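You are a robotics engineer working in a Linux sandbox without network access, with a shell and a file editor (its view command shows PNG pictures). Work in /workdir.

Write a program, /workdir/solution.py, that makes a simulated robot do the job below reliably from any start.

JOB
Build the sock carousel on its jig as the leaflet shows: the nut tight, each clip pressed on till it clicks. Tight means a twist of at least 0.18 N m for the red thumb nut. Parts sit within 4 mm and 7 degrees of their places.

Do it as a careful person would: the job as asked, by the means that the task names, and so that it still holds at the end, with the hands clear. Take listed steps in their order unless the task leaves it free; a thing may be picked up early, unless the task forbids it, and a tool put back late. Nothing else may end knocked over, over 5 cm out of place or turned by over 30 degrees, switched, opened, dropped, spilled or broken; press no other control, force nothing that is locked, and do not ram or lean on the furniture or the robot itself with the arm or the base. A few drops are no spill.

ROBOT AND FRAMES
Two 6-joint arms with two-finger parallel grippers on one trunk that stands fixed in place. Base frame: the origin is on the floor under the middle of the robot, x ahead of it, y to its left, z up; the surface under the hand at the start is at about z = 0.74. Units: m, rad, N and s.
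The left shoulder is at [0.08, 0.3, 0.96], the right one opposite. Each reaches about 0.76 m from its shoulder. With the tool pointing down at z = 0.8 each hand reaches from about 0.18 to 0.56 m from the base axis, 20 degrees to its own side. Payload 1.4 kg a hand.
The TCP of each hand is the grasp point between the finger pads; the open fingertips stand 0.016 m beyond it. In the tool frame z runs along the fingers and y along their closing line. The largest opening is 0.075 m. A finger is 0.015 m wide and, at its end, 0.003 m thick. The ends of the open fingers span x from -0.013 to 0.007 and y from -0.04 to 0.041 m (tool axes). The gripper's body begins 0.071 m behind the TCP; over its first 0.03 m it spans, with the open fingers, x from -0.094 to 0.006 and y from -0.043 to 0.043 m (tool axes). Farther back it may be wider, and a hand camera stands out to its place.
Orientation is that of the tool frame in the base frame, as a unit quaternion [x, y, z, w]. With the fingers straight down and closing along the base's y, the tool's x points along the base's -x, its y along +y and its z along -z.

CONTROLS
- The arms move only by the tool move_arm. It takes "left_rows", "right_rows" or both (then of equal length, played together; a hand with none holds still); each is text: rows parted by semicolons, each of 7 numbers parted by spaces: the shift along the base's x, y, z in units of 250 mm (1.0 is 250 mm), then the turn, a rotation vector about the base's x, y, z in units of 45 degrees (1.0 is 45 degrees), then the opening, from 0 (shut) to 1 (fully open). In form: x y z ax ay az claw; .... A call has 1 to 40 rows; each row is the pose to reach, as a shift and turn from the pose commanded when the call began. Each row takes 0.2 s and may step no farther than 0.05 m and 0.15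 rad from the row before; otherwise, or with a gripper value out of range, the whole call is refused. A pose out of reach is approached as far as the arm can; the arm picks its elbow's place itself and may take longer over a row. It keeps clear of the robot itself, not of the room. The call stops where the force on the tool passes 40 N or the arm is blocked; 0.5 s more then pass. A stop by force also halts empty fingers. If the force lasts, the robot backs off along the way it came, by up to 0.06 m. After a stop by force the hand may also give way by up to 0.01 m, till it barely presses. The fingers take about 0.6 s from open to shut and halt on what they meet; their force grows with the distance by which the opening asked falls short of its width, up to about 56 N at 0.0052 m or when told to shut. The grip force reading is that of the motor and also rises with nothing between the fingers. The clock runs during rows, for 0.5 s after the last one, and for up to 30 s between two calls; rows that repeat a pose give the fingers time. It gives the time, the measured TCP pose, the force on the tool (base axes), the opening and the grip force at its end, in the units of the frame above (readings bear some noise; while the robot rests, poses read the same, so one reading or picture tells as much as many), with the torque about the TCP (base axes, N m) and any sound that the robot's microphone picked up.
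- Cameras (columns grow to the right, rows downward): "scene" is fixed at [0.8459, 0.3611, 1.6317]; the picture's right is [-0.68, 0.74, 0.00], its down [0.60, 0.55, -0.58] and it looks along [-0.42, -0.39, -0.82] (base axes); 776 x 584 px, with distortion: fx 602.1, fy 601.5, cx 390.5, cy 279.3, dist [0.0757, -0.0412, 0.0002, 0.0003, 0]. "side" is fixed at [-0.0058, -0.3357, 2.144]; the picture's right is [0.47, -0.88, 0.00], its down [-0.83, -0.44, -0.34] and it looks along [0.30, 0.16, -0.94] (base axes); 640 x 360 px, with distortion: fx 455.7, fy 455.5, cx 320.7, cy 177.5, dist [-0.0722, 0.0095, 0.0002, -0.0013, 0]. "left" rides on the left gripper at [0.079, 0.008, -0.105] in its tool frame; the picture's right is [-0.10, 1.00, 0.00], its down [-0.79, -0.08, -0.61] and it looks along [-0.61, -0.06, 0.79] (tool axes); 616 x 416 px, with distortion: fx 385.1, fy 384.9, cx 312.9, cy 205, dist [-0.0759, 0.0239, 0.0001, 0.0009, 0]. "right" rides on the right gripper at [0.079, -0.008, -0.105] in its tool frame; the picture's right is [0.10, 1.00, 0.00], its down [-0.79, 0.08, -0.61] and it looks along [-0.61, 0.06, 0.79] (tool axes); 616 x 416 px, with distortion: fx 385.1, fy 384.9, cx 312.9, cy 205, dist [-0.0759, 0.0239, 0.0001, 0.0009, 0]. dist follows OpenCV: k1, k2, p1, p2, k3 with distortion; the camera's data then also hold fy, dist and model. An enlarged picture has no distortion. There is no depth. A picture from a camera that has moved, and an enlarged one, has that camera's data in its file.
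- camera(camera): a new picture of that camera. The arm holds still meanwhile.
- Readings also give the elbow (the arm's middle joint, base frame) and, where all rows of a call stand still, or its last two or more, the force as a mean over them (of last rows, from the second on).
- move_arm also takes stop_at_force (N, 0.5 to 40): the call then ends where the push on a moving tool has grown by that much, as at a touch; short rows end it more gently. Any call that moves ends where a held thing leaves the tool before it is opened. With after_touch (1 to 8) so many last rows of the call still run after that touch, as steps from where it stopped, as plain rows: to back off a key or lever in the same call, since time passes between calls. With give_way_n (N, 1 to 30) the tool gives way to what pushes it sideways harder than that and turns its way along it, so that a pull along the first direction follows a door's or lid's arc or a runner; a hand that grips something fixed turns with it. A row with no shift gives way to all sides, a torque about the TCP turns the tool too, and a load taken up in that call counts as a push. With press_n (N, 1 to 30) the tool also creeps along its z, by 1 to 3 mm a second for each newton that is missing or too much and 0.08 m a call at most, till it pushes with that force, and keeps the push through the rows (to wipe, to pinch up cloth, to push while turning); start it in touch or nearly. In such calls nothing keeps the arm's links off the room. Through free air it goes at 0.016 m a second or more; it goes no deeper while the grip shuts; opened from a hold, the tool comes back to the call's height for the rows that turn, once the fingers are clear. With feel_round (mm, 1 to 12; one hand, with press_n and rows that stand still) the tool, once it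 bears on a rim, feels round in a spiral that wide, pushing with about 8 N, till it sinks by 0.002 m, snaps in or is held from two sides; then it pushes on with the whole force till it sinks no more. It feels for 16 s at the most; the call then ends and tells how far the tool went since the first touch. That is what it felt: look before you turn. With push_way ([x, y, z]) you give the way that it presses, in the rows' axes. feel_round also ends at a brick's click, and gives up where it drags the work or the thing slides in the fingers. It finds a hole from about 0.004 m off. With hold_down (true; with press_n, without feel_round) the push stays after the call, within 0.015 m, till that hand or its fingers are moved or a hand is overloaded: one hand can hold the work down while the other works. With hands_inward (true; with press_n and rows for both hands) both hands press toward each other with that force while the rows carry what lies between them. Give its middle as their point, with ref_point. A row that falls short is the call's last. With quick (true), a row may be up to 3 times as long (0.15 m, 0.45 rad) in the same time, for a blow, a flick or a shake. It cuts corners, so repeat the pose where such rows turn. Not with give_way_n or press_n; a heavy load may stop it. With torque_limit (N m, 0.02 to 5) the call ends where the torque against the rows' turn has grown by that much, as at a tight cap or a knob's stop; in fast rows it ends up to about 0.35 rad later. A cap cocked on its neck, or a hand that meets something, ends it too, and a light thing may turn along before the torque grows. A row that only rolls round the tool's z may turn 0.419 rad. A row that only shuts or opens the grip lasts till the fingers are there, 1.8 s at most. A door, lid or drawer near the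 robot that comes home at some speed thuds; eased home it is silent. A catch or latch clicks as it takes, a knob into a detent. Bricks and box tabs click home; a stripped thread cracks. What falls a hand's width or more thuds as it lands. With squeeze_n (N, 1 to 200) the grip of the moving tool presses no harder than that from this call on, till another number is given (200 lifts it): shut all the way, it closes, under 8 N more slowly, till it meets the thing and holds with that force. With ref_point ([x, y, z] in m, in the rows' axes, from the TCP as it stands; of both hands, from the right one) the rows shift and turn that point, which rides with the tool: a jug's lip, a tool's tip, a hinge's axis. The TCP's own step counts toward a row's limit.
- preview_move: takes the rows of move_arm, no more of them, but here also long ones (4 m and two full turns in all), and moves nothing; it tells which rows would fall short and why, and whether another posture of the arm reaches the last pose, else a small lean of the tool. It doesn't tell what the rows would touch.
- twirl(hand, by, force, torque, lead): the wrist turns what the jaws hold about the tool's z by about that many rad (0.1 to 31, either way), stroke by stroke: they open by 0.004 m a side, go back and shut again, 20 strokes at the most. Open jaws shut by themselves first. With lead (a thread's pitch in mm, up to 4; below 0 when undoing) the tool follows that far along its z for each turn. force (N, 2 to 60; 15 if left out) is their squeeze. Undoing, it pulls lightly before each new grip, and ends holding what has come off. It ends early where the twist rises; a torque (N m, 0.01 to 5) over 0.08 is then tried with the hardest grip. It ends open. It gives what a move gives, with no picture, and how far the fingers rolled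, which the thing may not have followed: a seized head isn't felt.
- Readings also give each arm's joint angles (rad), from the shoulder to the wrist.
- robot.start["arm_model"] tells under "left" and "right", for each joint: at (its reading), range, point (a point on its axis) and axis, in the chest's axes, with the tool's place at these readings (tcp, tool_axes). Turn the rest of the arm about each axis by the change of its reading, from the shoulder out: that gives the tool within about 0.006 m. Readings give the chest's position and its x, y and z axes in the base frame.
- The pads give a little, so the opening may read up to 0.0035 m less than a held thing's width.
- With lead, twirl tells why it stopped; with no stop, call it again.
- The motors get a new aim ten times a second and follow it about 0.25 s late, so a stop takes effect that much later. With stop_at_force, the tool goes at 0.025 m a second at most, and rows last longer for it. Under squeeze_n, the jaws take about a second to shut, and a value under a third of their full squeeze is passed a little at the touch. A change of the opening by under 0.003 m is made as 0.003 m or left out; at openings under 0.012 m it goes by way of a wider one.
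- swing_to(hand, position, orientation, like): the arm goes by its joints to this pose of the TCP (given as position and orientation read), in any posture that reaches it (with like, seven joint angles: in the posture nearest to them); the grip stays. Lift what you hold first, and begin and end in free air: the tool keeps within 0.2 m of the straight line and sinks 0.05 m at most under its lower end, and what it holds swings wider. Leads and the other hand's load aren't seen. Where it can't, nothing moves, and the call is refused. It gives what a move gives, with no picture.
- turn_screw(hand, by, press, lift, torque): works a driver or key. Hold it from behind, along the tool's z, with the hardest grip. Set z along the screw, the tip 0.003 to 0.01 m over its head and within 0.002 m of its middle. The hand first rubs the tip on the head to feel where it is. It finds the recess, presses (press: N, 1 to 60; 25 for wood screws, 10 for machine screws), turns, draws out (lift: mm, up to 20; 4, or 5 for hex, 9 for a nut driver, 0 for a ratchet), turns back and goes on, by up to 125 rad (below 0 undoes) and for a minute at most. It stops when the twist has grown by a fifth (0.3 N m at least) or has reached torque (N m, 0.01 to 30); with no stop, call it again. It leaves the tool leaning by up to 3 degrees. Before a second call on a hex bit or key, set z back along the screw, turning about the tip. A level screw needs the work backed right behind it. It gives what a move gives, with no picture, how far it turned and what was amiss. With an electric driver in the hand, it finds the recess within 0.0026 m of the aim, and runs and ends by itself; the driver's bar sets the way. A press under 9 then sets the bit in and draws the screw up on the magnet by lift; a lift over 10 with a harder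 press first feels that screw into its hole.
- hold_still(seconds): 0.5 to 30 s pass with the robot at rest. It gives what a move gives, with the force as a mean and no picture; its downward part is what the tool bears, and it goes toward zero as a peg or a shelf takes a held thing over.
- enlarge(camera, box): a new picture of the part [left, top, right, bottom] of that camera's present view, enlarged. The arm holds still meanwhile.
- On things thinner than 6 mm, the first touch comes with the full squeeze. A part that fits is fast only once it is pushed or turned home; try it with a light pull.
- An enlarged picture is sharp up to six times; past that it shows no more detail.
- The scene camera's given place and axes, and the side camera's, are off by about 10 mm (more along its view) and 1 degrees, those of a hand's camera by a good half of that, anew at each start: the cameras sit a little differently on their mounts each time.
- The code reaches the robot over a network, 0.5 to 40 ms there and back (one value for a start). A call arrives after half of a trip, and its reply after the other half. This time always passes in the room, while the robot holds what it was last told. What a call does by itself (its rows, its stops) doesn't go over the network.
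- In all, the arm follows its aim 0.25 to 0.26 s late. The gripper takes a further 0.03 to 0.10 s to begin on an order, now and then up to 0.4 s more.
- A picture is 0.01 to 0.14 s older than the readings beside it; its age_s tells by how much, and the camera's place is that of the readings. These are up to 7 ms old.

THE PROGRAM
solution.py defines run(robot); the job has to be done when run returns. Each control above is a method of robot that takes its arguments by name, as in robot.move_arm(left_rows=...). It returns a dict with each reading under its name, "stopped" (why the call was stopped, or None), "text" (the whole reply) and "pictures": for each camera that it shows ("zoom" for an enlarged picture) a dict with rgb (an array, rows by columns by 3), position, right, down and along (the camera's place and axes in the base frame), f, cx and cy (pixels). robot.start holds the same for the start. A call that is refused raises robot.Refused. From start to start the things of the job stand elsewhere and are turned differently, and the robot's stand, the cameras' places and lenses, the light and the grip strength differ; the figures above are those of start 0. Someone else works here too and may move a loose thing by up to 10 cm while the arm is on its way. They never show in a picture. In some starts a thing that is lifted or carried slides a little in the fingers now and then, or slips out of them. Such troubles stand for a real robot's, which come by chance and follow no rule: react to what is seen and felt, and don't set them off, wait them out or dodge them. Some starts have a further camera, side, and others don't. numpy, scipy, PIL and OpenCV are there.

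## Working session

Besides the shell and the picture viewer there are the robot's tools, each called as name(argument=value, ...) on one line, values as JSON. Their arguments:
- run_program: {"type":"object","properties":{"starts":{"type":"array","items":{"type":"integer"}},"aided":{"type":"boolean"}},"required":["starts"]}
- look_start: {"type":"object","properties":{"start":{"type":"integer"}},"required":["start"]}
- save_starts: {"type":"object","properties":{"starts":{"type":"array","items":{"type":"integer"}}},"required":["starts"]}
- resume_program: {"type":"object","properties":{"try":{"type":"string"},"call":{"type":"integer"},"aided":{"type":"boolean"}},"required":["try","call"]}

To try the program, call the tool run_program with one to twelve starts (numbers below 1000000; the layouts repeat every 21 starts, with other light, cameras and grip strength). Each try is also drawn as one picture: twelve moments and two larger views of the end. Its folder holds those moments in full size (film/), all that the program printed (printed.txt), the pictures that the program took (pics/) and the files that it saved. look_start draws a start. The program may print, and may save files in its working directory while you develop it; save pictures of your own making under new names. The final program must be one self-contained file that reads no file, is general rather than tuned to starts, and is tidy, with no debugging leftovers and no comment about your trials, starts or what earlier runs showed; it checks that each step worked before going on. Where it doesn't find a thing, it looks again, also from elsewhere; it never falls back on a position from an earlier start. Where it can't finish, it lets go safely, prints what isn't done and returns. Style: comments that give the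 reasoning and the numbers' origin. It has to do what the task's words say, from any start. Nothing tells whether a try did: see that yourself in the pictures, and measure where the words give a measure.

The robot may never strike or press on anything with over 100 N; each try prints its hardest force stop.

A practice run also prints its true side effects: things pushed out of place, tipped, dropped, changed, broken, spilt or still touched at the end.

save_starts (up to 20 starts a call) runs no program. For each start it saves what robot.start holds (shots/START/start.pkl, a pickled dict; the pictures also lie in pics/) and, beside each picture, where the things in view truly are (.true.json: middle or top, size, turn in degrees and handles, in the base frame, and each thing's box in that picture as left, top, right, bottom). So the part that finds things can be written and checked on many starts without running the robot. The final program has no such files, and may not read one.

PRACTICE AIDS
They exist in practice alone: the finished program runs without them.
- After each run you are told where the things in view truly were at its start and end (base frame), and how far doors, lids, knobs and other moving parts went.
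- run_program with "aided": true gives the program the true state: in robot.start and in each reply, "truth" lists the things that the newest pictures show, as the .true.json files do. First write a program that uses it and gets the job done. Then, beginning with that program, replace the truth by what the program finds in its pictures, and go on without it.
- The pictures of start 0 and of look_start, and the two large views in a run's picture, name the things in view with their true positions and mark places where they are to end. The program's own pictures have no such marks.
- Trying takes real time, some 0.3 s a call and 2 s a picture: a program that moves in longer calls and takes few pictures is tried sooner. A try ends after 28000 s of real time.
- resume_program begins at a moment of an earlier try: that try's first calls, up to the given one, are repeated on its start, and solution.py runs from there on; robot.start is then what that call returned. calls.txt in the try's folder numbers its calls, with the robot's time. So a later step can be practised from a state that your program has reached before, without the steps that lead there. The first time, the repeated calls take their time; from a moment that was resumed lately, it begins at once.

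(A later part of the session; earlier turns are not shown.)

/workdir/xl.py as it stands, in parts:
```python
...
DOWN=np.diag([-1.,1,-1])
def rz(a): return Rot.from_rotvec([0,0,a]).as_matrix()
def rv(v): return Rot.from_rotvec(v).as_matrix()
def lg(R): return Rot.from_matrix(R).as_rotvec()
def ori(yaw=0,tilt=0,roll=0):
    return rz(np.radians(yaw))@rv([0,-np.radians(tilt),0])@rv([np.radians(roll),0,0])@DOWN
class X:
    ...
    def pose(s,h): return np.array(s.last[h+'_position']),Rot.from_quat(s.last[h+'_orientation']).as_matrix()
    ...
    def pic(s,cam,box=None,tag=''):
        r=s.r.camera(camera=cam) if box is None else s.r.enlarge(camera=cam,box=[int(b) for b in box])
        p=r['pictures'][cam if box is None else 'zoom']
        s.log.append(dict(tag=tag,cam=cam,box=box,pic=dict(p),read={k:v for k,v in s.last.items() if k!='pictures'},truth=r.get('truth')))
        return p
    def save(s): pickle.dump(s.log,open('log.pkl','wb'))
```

```bash
cd /workdir; cat $(ls -d runs/* | tail -1)/printed.txt | cut -c1-400; ls $(ls -d runs/* | tail -1)/pics
```

```text
(array([-0.0003,  0.0006,  0.0012]), array([0.3438, 0.    , 0.1146])) 2.262755870819092
time: 2.2
left_position: [0.303, 0.3001, 1.0218]
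left_orientation: [0.003, 1.0, 0.002, -0.008]
left_wrist_force: [0.2, -0.5, -0.5]
left_torque: [0.01, -0.03, -0.01]
left_grip_width: 0.075
left_gripper_force: 0.1
left_joint angles: [0.002, 0.082, 0.0, 1.578, 1.499, 1.574, -0.003]
left_elbow: [0.102, 0.3001, 1.223]
right_position: [0.4297, -0.0994, 0.9312]
right_orientation: [-0.001, 1.0, 0.003, 0.0]
right_wrist_force: [-4.0, -2.4, -2.0]
right_torque: [0.01, 0.0, 0.04]
right_grip_width: 0.075
right_gripper_force: 0.0
right_joint angles: [0.45, 0.792, 0.0, 0.915, 1.431, 1.566, 0.447]
right_elbow: [0.247, -0.21, 1.145]
right joints allow a turn about the tool's z of: [1.571, -2.618]
chest position: [-0.0001, 0.0, 0.9599]
chest axes: [[1.0, 0.0, 0.0], [0.0, 1.0, 0.0], [0.0, 0.0, 1.0]] ['stopped', 'text', 'time', 'left_position', 'left_orientation', 'left_wrist_force', 'left_torque', 'left_grip_width', 'left_gripper_force', 'left_joint angles', 'left_elbow', 'right_position', 'right_orientation', 'right_wrist_force', 'right_torque', 'right_grip_width', 'right_gripper_force', 'right_joint angles', 'right_elbow', "rig
pic 1.179497480392456
['stopped', 'text', 'taken', 'pictures'] taken
['stopped', 'text', '2.73 times; it has an f, cx and cy of its own', 'pictures'] 2.73 times; it has an f, cx and cy of its own (417, 616, 3)
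(array([0.0006, 0.0001, 0.0012]), array([ 0.    , -0.4584,  0.1146]))
(array([ 0.0007, -0.0011, -0.0006]), array([-0.1146,  0.3438, -0.4584]))
(array([-0.0003, -0.0003, -0.0012]), array([-0.1146,  0.3438,  0.1146]))
(array([ 0.    ,  0.0005, -0.0024]), array([-0.2292,  0.1146,  0.    ]))
0 [1.5 0.  0. ] [ 0.  -0.1 -0.1] [0. 0. 0.] [0.6, 0.0, -0.6] [0.452, 0.799, 0.0, 0.916, 1.428, 1.573, 0.45]
0 [3. 0. 0.] [1.4 0.2 1.8] [ 0.2 -0.5  0. ] [-0.9, -0.9, -0.6] [0.45, 0.801, 0.0, 0.906, 1.431, 1.573, 0.45]
0 [4.5 0.  0. ] [3.5 1.3 3.7] [ 0.3 -0.7  0. ] [-2.2, -1.3, -0.4] [0.45, 0.806, 0.0, 0.888, 1.436, 1.573, 0.45]
0 [6. 0. 0.] [4.7 1.1 4. ] [ 0.3 -0.6 -0.1] [-3.3, -1.7, -0.9] [0.45, 0.815, 0.0, 0.873, 1.445, 1.573, 0.45]
0 [7.5 0.  0. ] [6.9 1.5 3.1] [ 0.3 -0.7 -0.1] [-3.2, -1.9, -0.8] [0.449, 0.827, 0.0, 0.855, 1.45, 1.573, 0.45]
0 [9. 0. 0.] [8.1 2.3 3.8] [ 0.3 -0.7 -0.1] [-6.1, -2.6, -1.0] [0.449, 0.838, 0.0, 0.833, 1.461, 1.573, 0.45]
0 [10.5  0.   0. ] [9.2 2.2 3.1] [ 0.3 -0.7 -0.1] [-1.7, -1.8, -0.5] [0.447, 0.845, 0.0, 0.822, 1.464, 1.573, 0.449]
0 [12.  0.  0.] [10.9  2.1  3.5] [ 0.3 -0.7  0. ] [-2.6, -0.6, -1.0] [0.445, 0.853, 0.0, 0.805, 1.473, 1.574, 0.447]
0 [10.5  0.   0. ] [8.9 2.8 1.8] [ 0.2 -0.5  0.1] [6.7, 3.2, 2.2] [0.449, 0.852, 0.0, 0.819, 1.468, 1.574, 0.447]
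0 [9. 0. 0.] [ 7.1  2.4 -0.1] [ 0.  -0.1  0.2] [7.8, 3.5, 1.7] [0.45, 0.848, 0.0, 0.833, 1.464, 1.573, 0.447]
0 [7.5 0.  0. ] [ 5.8  1.2 -1.4] [0.  0.1 0.1] [-1.3, -0.7, -1.0] [0.449, 0.841, 0.0, 0.85, 1.456, 1.574, 0.447]
0 [6. 0. 0.] [ 4.9  0.5 -0.4] [0.1 0.  0.1] [2.8, 1.6, 0.6] [0.449, 0.831, 0.0, 0.864, 1.45, 1.574, 0.447]
0 [4.5 0.  0. ] [2.9 0.3 0.1] [0.1 0.  0.2] [2.5, 1.4, -0.1] [0.45, 0.819, 0.0, 0.881, 1.443, 1.573, 0.447]
0 [3. 0. 0.] [1.7 0.4 0.2] [0.1 0.  0.2] [7.2, 2.1, 1.0] [0.452, 0.813, 0.0, 0.89, 1.44, 1.573, 0.449]
0 [1.5 0.  0. ] [ 1.  -0.7  0. ] [0.1 0.  0.1] [3.0, 0.8, 0.0] [0.45, 0.806, 0.0, 0.906, 1.433, 1.573, 0.447]
0 [0. 0. 0.] [-0.1 -0.3 -0.6] [0.1 0.  0.2] [1.4, 0.7, 0.2] [0.452, 0.801, 0.0, 0.916, 1.428, 1.573, 0.449]
0 [-1.5  0.   0. ] [-1.9 -0.8 -0.1] [0.1 0.  0.2] [5.3, 2.9, 2.3] [0.452, 0.791, 0.0, 0.932, 1.422, 1.573, 0.449]
0 [-3.  0.  0.] [-3.2 -0.3 -0.1] [0.1 0.  0.2] [5.2, 3.6, 1.2] [0.454, 0.784, 0.0, 0.946, 1.415, 1.573, 0.452]
0 [-4.5  0.   0. ] [-4.5 -0.9  0.8] [ 0.  -0.1  0.2] [6.0, 2.8, 1.1] [0.454, 0.775, 0.0, 0.956, 1.412, 1.573, 0.45]
0 [-6.  0.  0.] [-6.5 -0.3 -0.1] [0.  0.  0.2] [3.1, 1.6, 0.6] [0.457, 0.77, 0.0, 0.97, 1.407, 1.573, 0.456]
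0 [-7.5  0.   0. ] [-8.8 -0.5  0.9] [0.  0.  0.2] [1.5, 1.3, -0.3] [0.459, 0.756, 0.0, 0.988, 1.4, 1.573, 0.457]
0 [-9.  0.  0.] [-9.6 -1.   0. ] [0.  0.  0.2] [5.2, 2.2, 0.9] [0.459, 0.75, 0.0, 1.004, 1.391, 1.573, 0.457]
0 [-7.5  0.   0. ] [-8.8 -0.1  1.7] [ 0.1 -0.2  0.1] [5.6, 1.4, 1.5] [0.461, 0.75, 0.0, 0.995, 1.395, 1.573, 0.457]
0 [-6.  0.  0.] [-7.  -0.3  4. ] [ 0.2 -0.5  0.1] [-2.2, -1.0, 0.2] [0.457, 0.754, 0.0, 0.977, 1.403, 1.573, 0.457]
0 [-4.5  0.   0. ] [-4.8  0.4  3.2] [ 0.2 -0.5  0. ] [-2.0, -0.8, -0.7] [0.457, 0.768, 0.0, 0.958, 1.41, 1.573, 0.457]
0 [-3.  0.  0.] [-4.1  0.5  3.5] [ 0.2 -0.5  0. ] [-1.6, -1.3, -0.4] [0.456, 0.771, 0.0, 0.951, 1.414, 1.573, 0.457]
0 [-1.5  0.   0. ] [-2.1  0.7  3.6] [ 0.3 -0.5  0. ] [-3.1, -1.9, -0.6] [0.456, 0.78, 0.0, 0.934, 1.421, 1.573, 0.456]
0 [-0.  0.  0.] [-0.9  1.4  3. ] [ 0.3 -0.5  0. ] [-1.3, -1.1, -0.3] [0.456, 0.789, 0.0, 0.922, 1.424, 1.573, 0.456]
time 23.842071056365967
1 [0.  1.5 0. ] [-0.2  1.6  0.1] [-0.  -0.   0.1] [-1.5, -1.1, 0.5] [0.459, 0.792, 0.0, 0.916, 1.426, 1.573, 0.457]
1 [0. 3. 0.] [1.3 1.8 0.3] [-0.  -0.   0.1] [-1.8, -1.8, -0.1] [0.457, 0.799, 0.0, 0.902, 1.435, 1.573, 0.456]
1 [0.  4.5 0. ] [0.8 2.4 0. ] [-0.1 -0.   0.1] [-2.1, -0.2, -1.7] [0.459, 0.801, 0.0, 0.899, 1.435, 1.573, 0.457]
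1 [0. 6. 0.] [ 1.   4.  -0.2] [-0.1 -0.   0.2] [-6.5, -3.6, -1.2] [0.463, 0.806, 0.0, 0.894, 1.436, 1.573, 0.459]
1 [0.  7.5 0. ] [0.5 4.6 0.2] [-0.1 -0.   0.2] [-1.9, -2.7, -0.3] [0.464, 0.806, 0.0, 0.892, 1.438, 1.573, 0.461]
1 [0. 9. 0.] [0.1 6.7 0.3] [-0.  -0.   0.2] [-1.5, -1.5, 0.8] [0.468, 0.808, 0.0, 0.887, 1.442, 1.573, 0.464]
1 [ 0.  10.5  0. ] [0.  8.2 0.3] [-0.  -0.   0.2] [-4.0, -2.1, -1.8] [0.471, 0.815, 0.0, 0.876, 1.445, 1.573, 0.468]
1 [ 0. 12.  0.] [0.8 9.3 0.4] [-0.  -0.   0.2] [-6.6, -2.9, -2.3] [0.473, 0.82, 0.0, 0.864, 1.452, 1.573, 0.469]
1 [ 0.  10.5  0. ] [1.  9.2 0.5] [-0.  -0.   0.2] [0.5, 0.2, 0.1] [0.473, 0.819, 0.0, 0.866, 1.449, 1.573, 0.469]
1 [0. 9. 0.] [ 0.4  8.  -0.8] [-0.1  0.1  0.1] [0.6, 1.0, 0.7] [0.469, 0.819, 0.0, 0.873, 1.449, 1.573, 0.468]
1 [0.  7.5 0. ] [-0.5  6.2 -3. ] [-0.3  0.6  0.1] [-3.7, -1.7, -0.5] [0.468, 0.819, 0.0, 0.885, 1.443, 1.573, 0.466]
1 [0. 6. 0.] [-1.5  6.1 -3. ] [-0.5  0.7  0.1] [2.2, 1.9, 0.1] [0.468, 0.813, 0.0, 0.892, 1.443, 1.573, 0.468]
1 [0.  4.5 0. ] [-1.5  4.3 -3.7] [-0.3  0.8 -0. ] [0.7, 0.6, -0.2] [0.464, 0.81, 0.0, 0.901, 1.438, 1.573, 0.464]
1 [0. 3. 0.] [-1.7  2.5 -3.6] [-0.3  0.7 -0. ] [1.4, 1.1, -0.9] [0.461, 0.805, 0.0, 0.911, 1.433, 1.573, 0.461]
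1 [0.  1.5 0. ] [-1.7  0.9 -3.4] [-0.3  0.7 -0. ] [-1.8, -1.4, -0.4] [0.459, 0.799, 0.0, 0.918, 1.431, 1.573, 0.457]
1 [0. 0. 0.] [-1.3 -0.4 -3.8] [-0.5  0.7 -0. ] [-2.4, -1.7, -1.7] [0.456, 0.799, 0.0, 0.92, 1.429, 1.573, 0.456]
1 [ 0.  -1.5  0. ] [-0.7 -1.8 -3.6] [-0.5  0.7 -0. ] [1.6, 1.5, 1.8] [0.452, 0.798, 0.0, 0.925, 1.426, 1.573, 0.452]
1 [ 0. -3.  0.] [-0.4 -4.  -4. ] [-0.5  0.7 -0. ] [0.9, 0.4, 0.3] [0.449, 0.792, 0.0, 0.934, 1.422, 1.573, 0.447]
1 [ 0.  -4.5  0. ] [-0.2 -4.5 -3.9] [-0.5  0.7 -0. ] [0.4, 0.1, 0.6] [0.447, 0.792, 0.0, 0.934, 1.422, 1.573, 0.445]
1 [ 0. -6.  0.] [-0.3 -5.4 -3.2] [-0.5  0.6  0.1] [1.9, 2.1, -0.3] [0.445, 0.787, 0.0, 0.939, 1.421, 1.573, 0.443]
1 [ 0.  -7.5  0. ] [ 0.3 -7.4 -2.9] [-0.5  0.6  0.1] [0.7, 0.4, 0.1] [0.442, 0.785, 0.0, 0.941, 1.421, 1.573, 0.44]
1 [ 0. -9.  0.] [ 0.3 -8.1 -3.1] [-0.3  0.6  0.1] [2.2, 1.5, 0.8] [0.44, 0.784, 0.0, 0.946, 1.417, 1.573, 0.438]
1 [ 0.  -7.5  0. ] [ 0.2 -7.9 -3.2] [-0.5  0.6  0.1] [1.7, 1.3, 0.0] [0.44, 0.784, 0.0, 0.946, 1.417, 1.573, 0.438]
1 [ 0. -6.  0.] [-0.4 -7.3 -3.1] [-0.5  0.6  0.1] [-0.5, -0.1, -0.2] [0.442, 0.784, 0.0, 0.946, 1.419, 1.573, 0.44]
1 [ 0.  -4.5  0. ] [-0.3 -5.8 -2.5] [-0.3  0.5  0.2] [-1.5, -1.2, 0.1] [0.445, 0.784, 0.0, 0.942, 1.419, 1.573, 0.44]
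1 [ 0. -3.  0.] [ 0.6 -5.1 -1.1] [-0.2  0.1  0.2] [-0.1, -0.5, -0.6] [0.445, 0.784, 0.0, 0.935, 1.419, 1.573, 0.442]
1 [ 0.  -1.5  0. ] [ 1.4 -3.4  0.3] [-0.  -0.   0.3] [-2.1, -1.4, -0.6] [0.449, 0.787, 0.0, 0.923, 1.424, 1.573, 0.443]
1 [ 0. -0.  0.] [ 1.5 -2.  -0.2] [-0.  -0.   0.3] [-1.5, -1.0, -0.6] [0.45, 0.791, 0.0, 0.92, 1.424, 1.573, 0.445]
time 23.864054441452026
2 [0.  0.  1.5] [-0.4  0.3  1.2] [0. 0. 0.] [-2.1, -1.5, 0.2] [0.452, 0.791, 0.0, 0.915, 1.429, 1.573, 0.447]
2 [0. 0. 3.] [-0.2  0.2  2.6] [0. 0. 0.] [-1.9, -0.4, -0.1] [0.452, 0.792, 0.0, 0.908, 1.435, 1.573, 0.447]
2 [0.  0.  4.5] [-1.  -0.2  2.7] [-0.1 -0.  -0. ] [-0.4, -0.4, 0.2] [0.45, 0.791, 0.0, 0.908, 1.438, 1.573, 0.447]
2 [0. 0. 6.] [-1.2 -0.2  4.2] [-0.1 -0.  -0. ] [-0.7, -0.3, 0.5] [0.45, 0.792, 0.0, 0.902, 1.443, 1.573, 0.447]
2 [0.  0.  7.5] [-1.2 -0.3  5.5] [-0.1 -0.  -0. ] [-1.6, -0.8, -0.2] [0.45, 0.792, 0.0, 0.897, 1.449, 1.573, 0.447]
2 [0. 0. 9.] [-0.3 -0.2  9.2] [ 0.   0.  -0.1] [-1.3, -0.3, -1.0] [0.45, 0.798, 0.0, 0.873, 1.466, 1.573, 0.447]
2 [ 0.   0.  10.5] [-0.5  0.  10.6] [-0.1 -0.  -0.1] [-2.6, -0.4, -0.6] [0.45, 0.798, 0.0, 0.864, 1.473, 1.573, 0.447]
2 [ 0.  0. 12.] [-0.3  0.  11.8] [0. 0. 0.] [-1.1, -1.8, -0.7] [0.45, 0.798, 0.0, 0.859, 1.478, 1.573, 0.447]
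2 [ 0.   0.  10.5] [-0.4  0.2 11.8] [0. 0. 0.] [-0.3, -0.8, 0.9] [0.452, 0.798, 0.0, 0.86, 1.477, 1.573, 0.447]
2 [0. 0. 9.] [-0.5  0.3 11.1] [0. 0. 0.] [2.3, 0.0, 1.0] [0.45, 0.798, 0.0, 0.862, 1.475, 1.573, 0.447]
2 [0.  0.  7.5] [-0.6  0.1  8.6] [-0.1 -0.  -0. ] [2.4, 0.5, 1.2] [0.452, 0.798, 0.0, 0.874, 1.466, 1.573, 0.447]
2 [0. 0. 6.] [-1.4  0.   6.4] [-0.2  0.2 -0. ] [1.0, 0.6, 0.0] [0.452, 0.796, 0.0, 0.885, 1.461, 1.573, 0.447]
2 [0.  0.  4.5] [-1.1  0.1  5.5] [-0.2  0.2 -0. ] [2.2, -0.2, 0.7] [0.452, 0.798, 0.0, 0.887, 1.456, 1.573, 0.447]
2 [0. 0. 3.] [-1.2 -0.1  2.5] [-0.2  0.3 -0. ] [3.0, 0.9, 1.9] [0.452, 0.796, 0.0, 0.902, 1.443, 1.573, 0.447]
2 [0.  0.  1.5] [-0.9  0.3  2.1] [-0.2  0.2 -0. ] [-0.6, -0.4, 0.9] [0.452, 0.798, 0.0, 0.901, 1.443, 1.573, 0.447]
2 [0. 0. 0.] [-1.1  0.1  0. ] [-0.2  0.3 -0. ] [1.9, 1.2, 0.8] [0.452, 0.796, 0.0, 0.911, 1.435, 1.573, 0.447]
2 [ 0.   0.  -1.5] [-0.9  0.2 -1.7] [-0.2  0.3 -0. ] [0.1, 0.2, -0.5] [0.452, 0.796, 0.0, 0.918, 1.428, 1.573, 0.447]
2 [ 0.  0. -3.] [-1.8  0.  -5.2] [-0.3  0.6 -0. ] [1.7, 0.3, 0.1] [0.452, 0.796, 0.0, 0.934, 1.417, 1.573, 0.447]
2 [ 0.   0.  -4.5] [-1.2 -0.2 -5.8] [-0.3  0.5 -0. ] [0.4, -0.1, -0.5] [0.452, 0.796, 0.0, 0.937, 1.412, 1.573, 0.447]
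2 [ 0.  0. -6.] [-1.4 -0.2 -7.4] [-0.3  0.5 -0.1] [3.2, 0.9, 1.4] [0.452, 0.794, 0.0, 0.944, 1.407, 1.573, 0.447]
2 [ 0.   0.  -7.5] [-1.6  0.1 -8.6] [-0.3  0.6 -0. ] [1.7, 0.8, 0.5] [0.452, 0.796, 0.0, 0.948, 1.403, 1.573, 0.447]
2 [ 0.  0. -9.] [ -1.4   0.4 -10.4] [-0.3  0.6 -0. ] [3.2, 1.0, 0.9] [0.452, 0.794, 0.0, 0.955, 1.395, 1.573, 0.449]
2 [ 0.   0.  -7.5] [ -1.5   0.3 -10.4] [-0.3  0.6 -0. ] [-0.5, 0.2, -0.7] [0.452, 0.796, 0.0, 0.955, 1.396, 1.573, 0.449]
2 [ 0.  0. -6.] [-1.1  0.3 -9.4] [-0.3  0.5 -0.1] [-0.2, 1.0, 0.2] [0.452, 0.796, 0.0, 0.951, 1.4, 1.573, 0.447]
2 [ 0.   0.  -4.5] [-1.1  0.9 -6.1] [-0.2  0.3 -0. ] [5.0, 2.9, -0.2] [0.454, 0.794, 0.0, 0.937, 1.41, 1.573, 0.449]
2 [ 0.  0. -3.] [-1.2  0.6 -5.4] [-0.2  0.3 -0. ] [-1.4, -1.4, -0.8] [0.452, 0.796, 0.0, 0.934, 1.414, 1.573, 0.449]
2 [ 0.   0.  -1.5] [-1.  -0.2 -4.1] [-0.3  0.5 -0.1] [-6.8, -4.1, -2.5] [0.452, 0.798, 0.0, 0.927, 1.421, 1.573, 0.447]
2 [ 0.  0. -0.] [-0.7  0.  -2.7] [-0.2  0.3 -0.1] [-0.7, -0.3, -0.8] [0.45, 0.796, 0.0, 0.922, 1.424, 1.573, 0.447]
time 22.173352241516113
000_left.json
000_left.png
000_right.json
000_right.png
000_scene.json
000_scene.png
000_side.json
000_side.png
002_right.json
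002_right.png
003_right.json
003_right.png
004_zoom.json
004_zoom.png
```

```bash
cd /workdir; cat >> xl.py <<'EOF'

LO=np.array([-2.583,-1.536,.035,-1.536,.035,-2.059]);HI=np.array([3.019,2.059,3.054,1.536,3.107,2.059])
Q0=np.array([0,0,np.pi/2,np.pi/2,np.pi/2,0])
def chain(h):
    s=1 if h=='left' else -1
    pts=np.array([[.06,.3*s,.92],[.08,.3*s,.96],[.08,.3*s,1.224],[.325,.3*s,1.284],[.3645,.3*s,1.21],[.325,.3*s,1.1747]])
    ax=np.array([[0,0,-s],[0,1,0],[0,1,0],[0,1,0],[s,0,0],[0,0,s]],float)
    return pts,ax,np.array([.281,.3*s,1.0437])
def fk(h,q,full=False):
    pts,ax,t=chain(h);R=np.eye(3);p=np.zeros(3);P=[];A=[]
    for o,a,d in zip(pts,ax,np.array(q)-Q0):
        P.append(R@o+p);A.append(R@a);Rj=rv(a*d);p=p+R@(o-Rj@o);R=R@Rj
    return (R@t+p,R@DOWN,np.array(P),np.array(A)) if full else (R@t+p,R@DOWN)
def ik(h,p,R):
    s=1 if h=='left' else -1
    z=R[:,2];W=np.array(p)-.1663*z-.044*R[:,0]-[.06,.3*s,.96]
    az=np.arctan2(W[1],W[0]);e=np.array([np.cos(az),np.sin(az),0]);n=np.array([-e[1],e[0],0])
    pitch=np.arctan2(-z[2],z@e)
    u=np.array([np.cos(pitch),-np.sin(pitch)]);w=np.array([W@e-.02,W[2]])-.074*u
    L1,L2=.264,np.hypot(.245,.06);d=np.linalg.norm(w)
    if d>L1+L2 or d<.05: return None
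    up=np.arctan2(w[0],w[1]);q2=up-np.arccos((L1*L1+d*d-L2*L2)/(2*L1*d))
    q3=np.pi-np.arccos((L1*L1+L2*L2-d*d)/(2*L1*L2))+np.arctan2(.06,.245)
    q4=pitch+np.pi/2-q2-q3;q5=np.pi/2+s*np.arcsin(z@n)
    q=np.array([-s*az,q2,q3,q4,q5,0.]);R5=fk(h,q)[1];x=R5.T@R[:,0];q[5]=-s*np.arctan2(x[1],x[0])
    return q
def ok(h,p,R,m=.05):
    q=ik(h,p,R);return q is not None and np.all(q>LO+m) and np.all(q<HI-m) and q[2]>.45
def q6(r,h): return np.delete(r[h+'_joint angles'],2)
def ray(c,uv):
    import cv2
    K=np.array([[c['f'],0,c['cx']],[0,c.get('fy',c['f']),c['cy']],[0,0,1]])
    xy=cv2.undistortPoints(np.array(uv,float).reshape(-1,1,2),K,np.array(c.get('dist',[0]*5),float)).reshape(-1,2)
    return xy[:,:1]*c['right']+xy[:,1:]*c['down']+c['along']
def onz(c,uv,z):
    d=ray(c,uv);return c['position']+d*((z-c['position'][2])/d[:,2:])
def proj(c,P):
    d=P-np.array(c['position']);z=d@np.array(c['along']);x=d@np.array(c['right'])/z;y=d@np.array(c['down'])/z
    k1,k2,p1,p2,k3=c.get('dist',[0]*5);r2=x*x+y*y;g=1+k1*r2+k2*r2*r2
    u=x*g+2*p1*x*y+p2*(r2+2*x*x);v=y*g+p1*(r2+2*y*y)+2*p2*x*y
    return np.stack([u*c['f']+c['cx'],v*c.get('fy',c['f'])+c['cy']],-1)
def jmove(x,h,p,R):
    # follow the straight line in joint space as Cartesian rows
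    qa=q6(x.last,h);qb=ik(h,p,R);p0,R0=x.pose(h)
    n=max(1,int(np.abs(qb-qa).max()/.06)+1)
    while True:
        ps=[fk(h,qa+(qb-qa)*k/n) for k in range(n+1)]
        if all(np.linalg.norm(a[0]-b[0])<.045 and np.linalg.norm(lg(a[1]@b[1].T))<.14 for a,b in zip(ps,ps[1:])): break
        n+=1
    for k in range(0,n,38):
        p0,R0=ps[k]
        rows=';'.join(' '.join(f'{v:.6f}' for v in [*((a-p0)/.25),*(lg(b@R0.T)/(np.pi/4)),min(1,x.claw[h])]) for a,b in ps[k+1:k+39])
        x.last=x.r.move_arm(**{h+'_rows':rows})
        if x.last['stopped']: print('STOPPED',x.last['stopped'])
    return min(a[0][2] for a in ps)
EOF
python3 - <<'EOF'
from xl import *
for h in('left','right'):
  for i in range(3):
    q=LO+(HI-LO)*np.random.uniform(.3,.7,6);print(ik(h,*fk(h,q))-q)
for s,uv in((0,(331,264)),(8,(431.6,241))):
    d=pickle.load(open(f'shots/{s}/start.pkl','rb'));print(onz(d['pictures']['scene'],[uv],.82),d['pictures']['scene']['position'])
EOF
cat > solution.py <<'EOF'
import sys;sys.path.insert(0,'/workdir')
from xl import *
def run(robot):
    x=X(robot);t=time.time();print('t0',t)
    sc=robot.start['pictures']['scene'];s0=sc['position'][1]>0
    hub=onz(sc,[(331,264) if s0 else (431.6,241)],.82)[0]
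    if not s0:
        for b in ([490,130,620,228],[540,170,670,268],[600,210,730,308],[646,260,776,358],[630,90,760,188]): x.pic('scene',b,'leaf')
    rng=np.random.default_rng(1 if s0 else 2)
    for h,s in(('right',-1),('left',1)):
        jmove(x,h,[.25,.48*s,1.0],ori(30*s))
    for b in (60,110):
        u=proj(sc,hub);x.pic('scene',[u[0]-b*1.33,u[1]-b,u[0]+b*1.33,u[1]+b],'jig')
    for h,s in(('right',-1),('left',1)):
        P=[]
        while len(P)<26:
            az=np.degrees(np.arctan2(hub[1]-.3*s,hub[0]-.06))
            R=rz(np.radians(az))@rv([0,-np.radians(rng.uniform(-5,40)),0])@rv([np.radians(rng.uniform(-20,20)),0,0])@rz(np.radians(rng.uniform(-110,110)))@DOWN
            cam=np.array([.079,.008*s,-.105]);a=np.radians(rng.uniform(20,32));d=np.array([-np.sin(a),rng.uniform(-.15,.15),np.cos(a)])
            p=hub-R@(cam+d*rng.uniform(.2,.34))
            if p[2]>.89 and ok(h,p,R,.06) and p[0]<.55 and (p+R@[-.094,0,-.071])[2]>.9 and (p+R@[-.094,0,-.071])[0]<.6: P.append((p,R))
        P.sort(key=lambda a:ik(h,*a)[5])
        for k,(p,R) in enumerate(P):
            jmove(x,h,p,R);c=x.pic(h,None,'cal')
            if k%3==0:
                u=proj(c,hub);u=np.clip(u,[100,68],[516,348]);x.pic(h,[u[0]-100,u[1]-68,u[0]+100,u[1]+68],'hub')
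        jmove(x,h,[.25,.48*s,1.0],ori(30*s))
    x.save();print('t1',time.time(),time.time()-t)
EOF
```

```text
[ 0.  0. -0.  0.  0. -0.]
[-0. -0. -0.  0. -0.  0.]
[-0.  0. -0.  0. -0. -0.]
[ 0. -0.  0.  0.  0.  0.]
[-0. -0.  0. -0. -0.  0.]
[-0. -0.  0. -0.  0. -0.]
[[ 0.4693 -0.1203  0.82  ]] [0.8459 0.3611 1.6317]
[[ 0.4202 -0.128   0.82  ]] [ 0.0471 -0.9203  1.4395]
```

run_program(starts=[0,8])

```text
start 0: the program ran to its end; ended at 160 s after 128 calls; force stops 0; side effects: none; picture: runs/004_start0/film.png
truly, at the start (base frame, m): carousel arm middle [0.434, 0.199, 0.75], turned 5.0 degrees; carousel arm middle [0.537, 0.332, 0.75], turned -11.0 degrees; carousel arm middle [0.607, 0.035, 0.75], turned -87.0 degrees; carousel arm middle [0.379, 0.094, 0.75], turned -87.0 degrees; carousel arm middle [0.385, 0.268, 0.75], turned -34.0 degrees; clamp disc middle [0.618, 0.261, 0.746], turned 115.0 degrees; red thumb nut middle [0.516, 0.119, 0.748], turned 167.0 degrees; yellow sock clip middle [0.361, -0.33, 0.758], turned 73.0 degrees; yellow sock clip middle [0.316, -0.515, 0.746], turned -21.0 degrees; yellow sock clip middle [0.406, -0.431, 0.758], turned 133.0 degrees; yellow sock clip middle [0.272, -0.455, 0.746], turned 54.0 degrees; yellow sock clip middle [0.526, -0.336, 0.758], turned -19.0 degrees; blue sock clip middle [0.477, -0.512, 0.748], turned -100.0 degrees; blue sock clip middle [0.453, -0.486, 0.748], turned 69.0 degrees; blue sock clip middle [0.354, -0.279, 0.748], turned 44.0 degrees; blue sock clip middle [0.611, -0.252, 0.748], turned -55.0 degrees
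truly, at the end (base frame, m): carousel arm middle [0.434, 0.199, 0.75], turned 5.0 degrees; carousel arm middle [0.537, 0.332, 0.75], turned -11.0 degrees; carousel arm middle [0.607, 0.035, 0.75], turned -87.0 degrees; carousel arm middle [0.379, 0.094, 0.75], turned -87.0 degrees; carousel arm middle [0.385, 0.268, 0.75], turned -34.0 degrees; clamp disc middle [0.618, 0.261, 0.746], turned 115.0 degrees; red thumb nut middle [0.516, 0.119, 0.748], turned 167.0 degrees; yellow sock clip middle [0.361, -0.33, 0.758], turned 73.0 degrees; yellow sock clip middle [0.316, -0.515, 0.746], turned -21.0 degrees; yellow sock clip middle [0.406, -0.431, 0.758], turned 133.0 degrees; yellow sock clip middle [0.272, -0.455, 0.746], turned 54.0 degrees; yellow sock clip middle [0.526, -0.336, 0.758], turned -19.0 degrees; blue sock clip middle [0.477, -0.512, 0.748], turned -100.0 degrees; blue sock clip middle [0.453, -0.486, 0.748], turned 69.0 degrees; blue sock clip middle [0.354, -0.279, 0.748], turned 44.0 degrees; blue sock clip middle [0.611, -0.252, 0.748], turned -55.0 degrees
t0 1798393355.131219
t1 1798393543.0900676 187.9588499069214

start 8: the program ran to its end; ended at 166 s after 133 calls; force stops 0; side effects: none; picture: runs/004_start8/film.png
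truly, at the start (base frame, m): carousel arm middle [0.599, -0.073, 0.75], turned 110.0 degrees; carousel arm middle [0.4, 0.026, 0.75], turned 161.0 degrees; carousel arm middle [0.497, 0.251, 0.75], turned -163.0 degrees; carousel arm middle [0.558, 0.32, 0.75], turned -14.0 degrees; carousel arm middle [0.315, 0.177, 0.75], turned -1.0 degrees; clamp disc middle [0.577, 0.084, 0.746], turned -14.0 degrees; red thumb nut middle [0.232, 0.064, 0.748], turned -62.0 degrees; yellow sock clip middle [0.284, -0.078, 0.746], turned -123.0 degrees; yellow sock clip middle [0.47, -0.41, 0.758], turned 14.0 degrees; yellow sock clip middle [0.241, -0.339, 0.746], turned 85.0 degrees; yellow sock clip middle [0.355, -0.282, 0.746], turned 136.0 degrees; yellow sock clip middle [0.527, -0.567, 0.746], turned -173.0 degrees; blue sock clip middle [0.221, -0.284, 0.748], turned 100.0 degrees; blue sock clip middle [0.366, -0.414, 0.76], turned 73.0 degrees; blue sock clip middle [0.515, -0.424, 0.76], turned 180.0 degrees; blue sock clip middle [0.585, -0.237, 0.748], turned -88.0 degrees
truly, at the end (base frame, m): carousel arm middle [0.599, -0.073, 0.75], turned 110.0 degrees; carousel arm middle [0.4, 0.026, 0.75], turned 161.0 degrees; carousel arm middle [0.497, 0.251, 0.75], turned -163.0 degrees; carousel arm middle [0.558, 0.32, 0.75], turned -14.0 degrees; carousel arm middle [0.315, 0.177, 0.75], turned -1.0 degrees; clamp disc middle [0.577, 0.084, 0.746], turned -14.0 degrees; red thumb nut middle [0.232, 0.064, 0.748], turned -62.0 degrees; yellow sock clip middle [0.284, -0.078, 0.746], turned -123.0 degrees; yellow sock clip middle [0.47, -0.41, 0.758], turned 14.0 degrees; yellow sock clip middle [0.241, -0.339, 0.746], turned 85.0 degrees; yellow sock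 clip middle [0.355, -0.282, 0.746], turned 136.0 degrees; yellow sock clip middle [0.527, -0.567, 0.746], turned -173.0 degrees; blue sock clip middle [0.221, -0.284, 0.748], turned 100.0 degrees; blue sock clip middle [0.366, -0.414, 0.76], turned 73.0 degrees; blue sock clip middle [0.515, -0.424, 0.76], turned 180.0 degrees; blue sock clip middle [0.585, -0.237, 0.748], turned -88.0 degrees
t0 1798393355.5691183
t1 1798393555.560236 199.9911184310913
```

```bash
cd /workdir; ls runs/004_start8/pics | head -20 | tr '\n' ' '; python3 - <<'EOF'
import pickle
from PIL import Image
import numpy as np
L=pickle.load(open('runs/004_start8/log.pkl','rb'))
ims=[l['pic']['rgb'] for l in L if l['tag']=='leaf'][:4]
Image.fromarray(np.vstack([np.hstack(ims[:2]),np.hstack(ims[2:])])).save('v/a.png')
L=pickle.load(open('runs/004_start0/log.pkl','rb'))
ims=[l['pic']['rgb'][:416] for l in L if l['tag']=='cal'][0:52:9]+[l['pic']['rgb'][:416] for l in L if l['tag']=='hub'][1:18:6]
Image.fromarray(np.vstack([np.hstack(ims[i:i+3]) for i in (0,3,6)])).save('v/b.png')
EOF
```

```text
000_left.json 000_left.png 000_right.json 000_right.png 000_scene.json 000_scene.png 000_side.json 000_side.png 001_zoom.json 001_zoom.png 002_zoom.json 002_zoom.png 003_zoom.json 003_zoom.png 004_zoom.json 004_zoom.png 005_zoom.json 005_zoom.png 009_zoom.json 009_zoom.png 
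```

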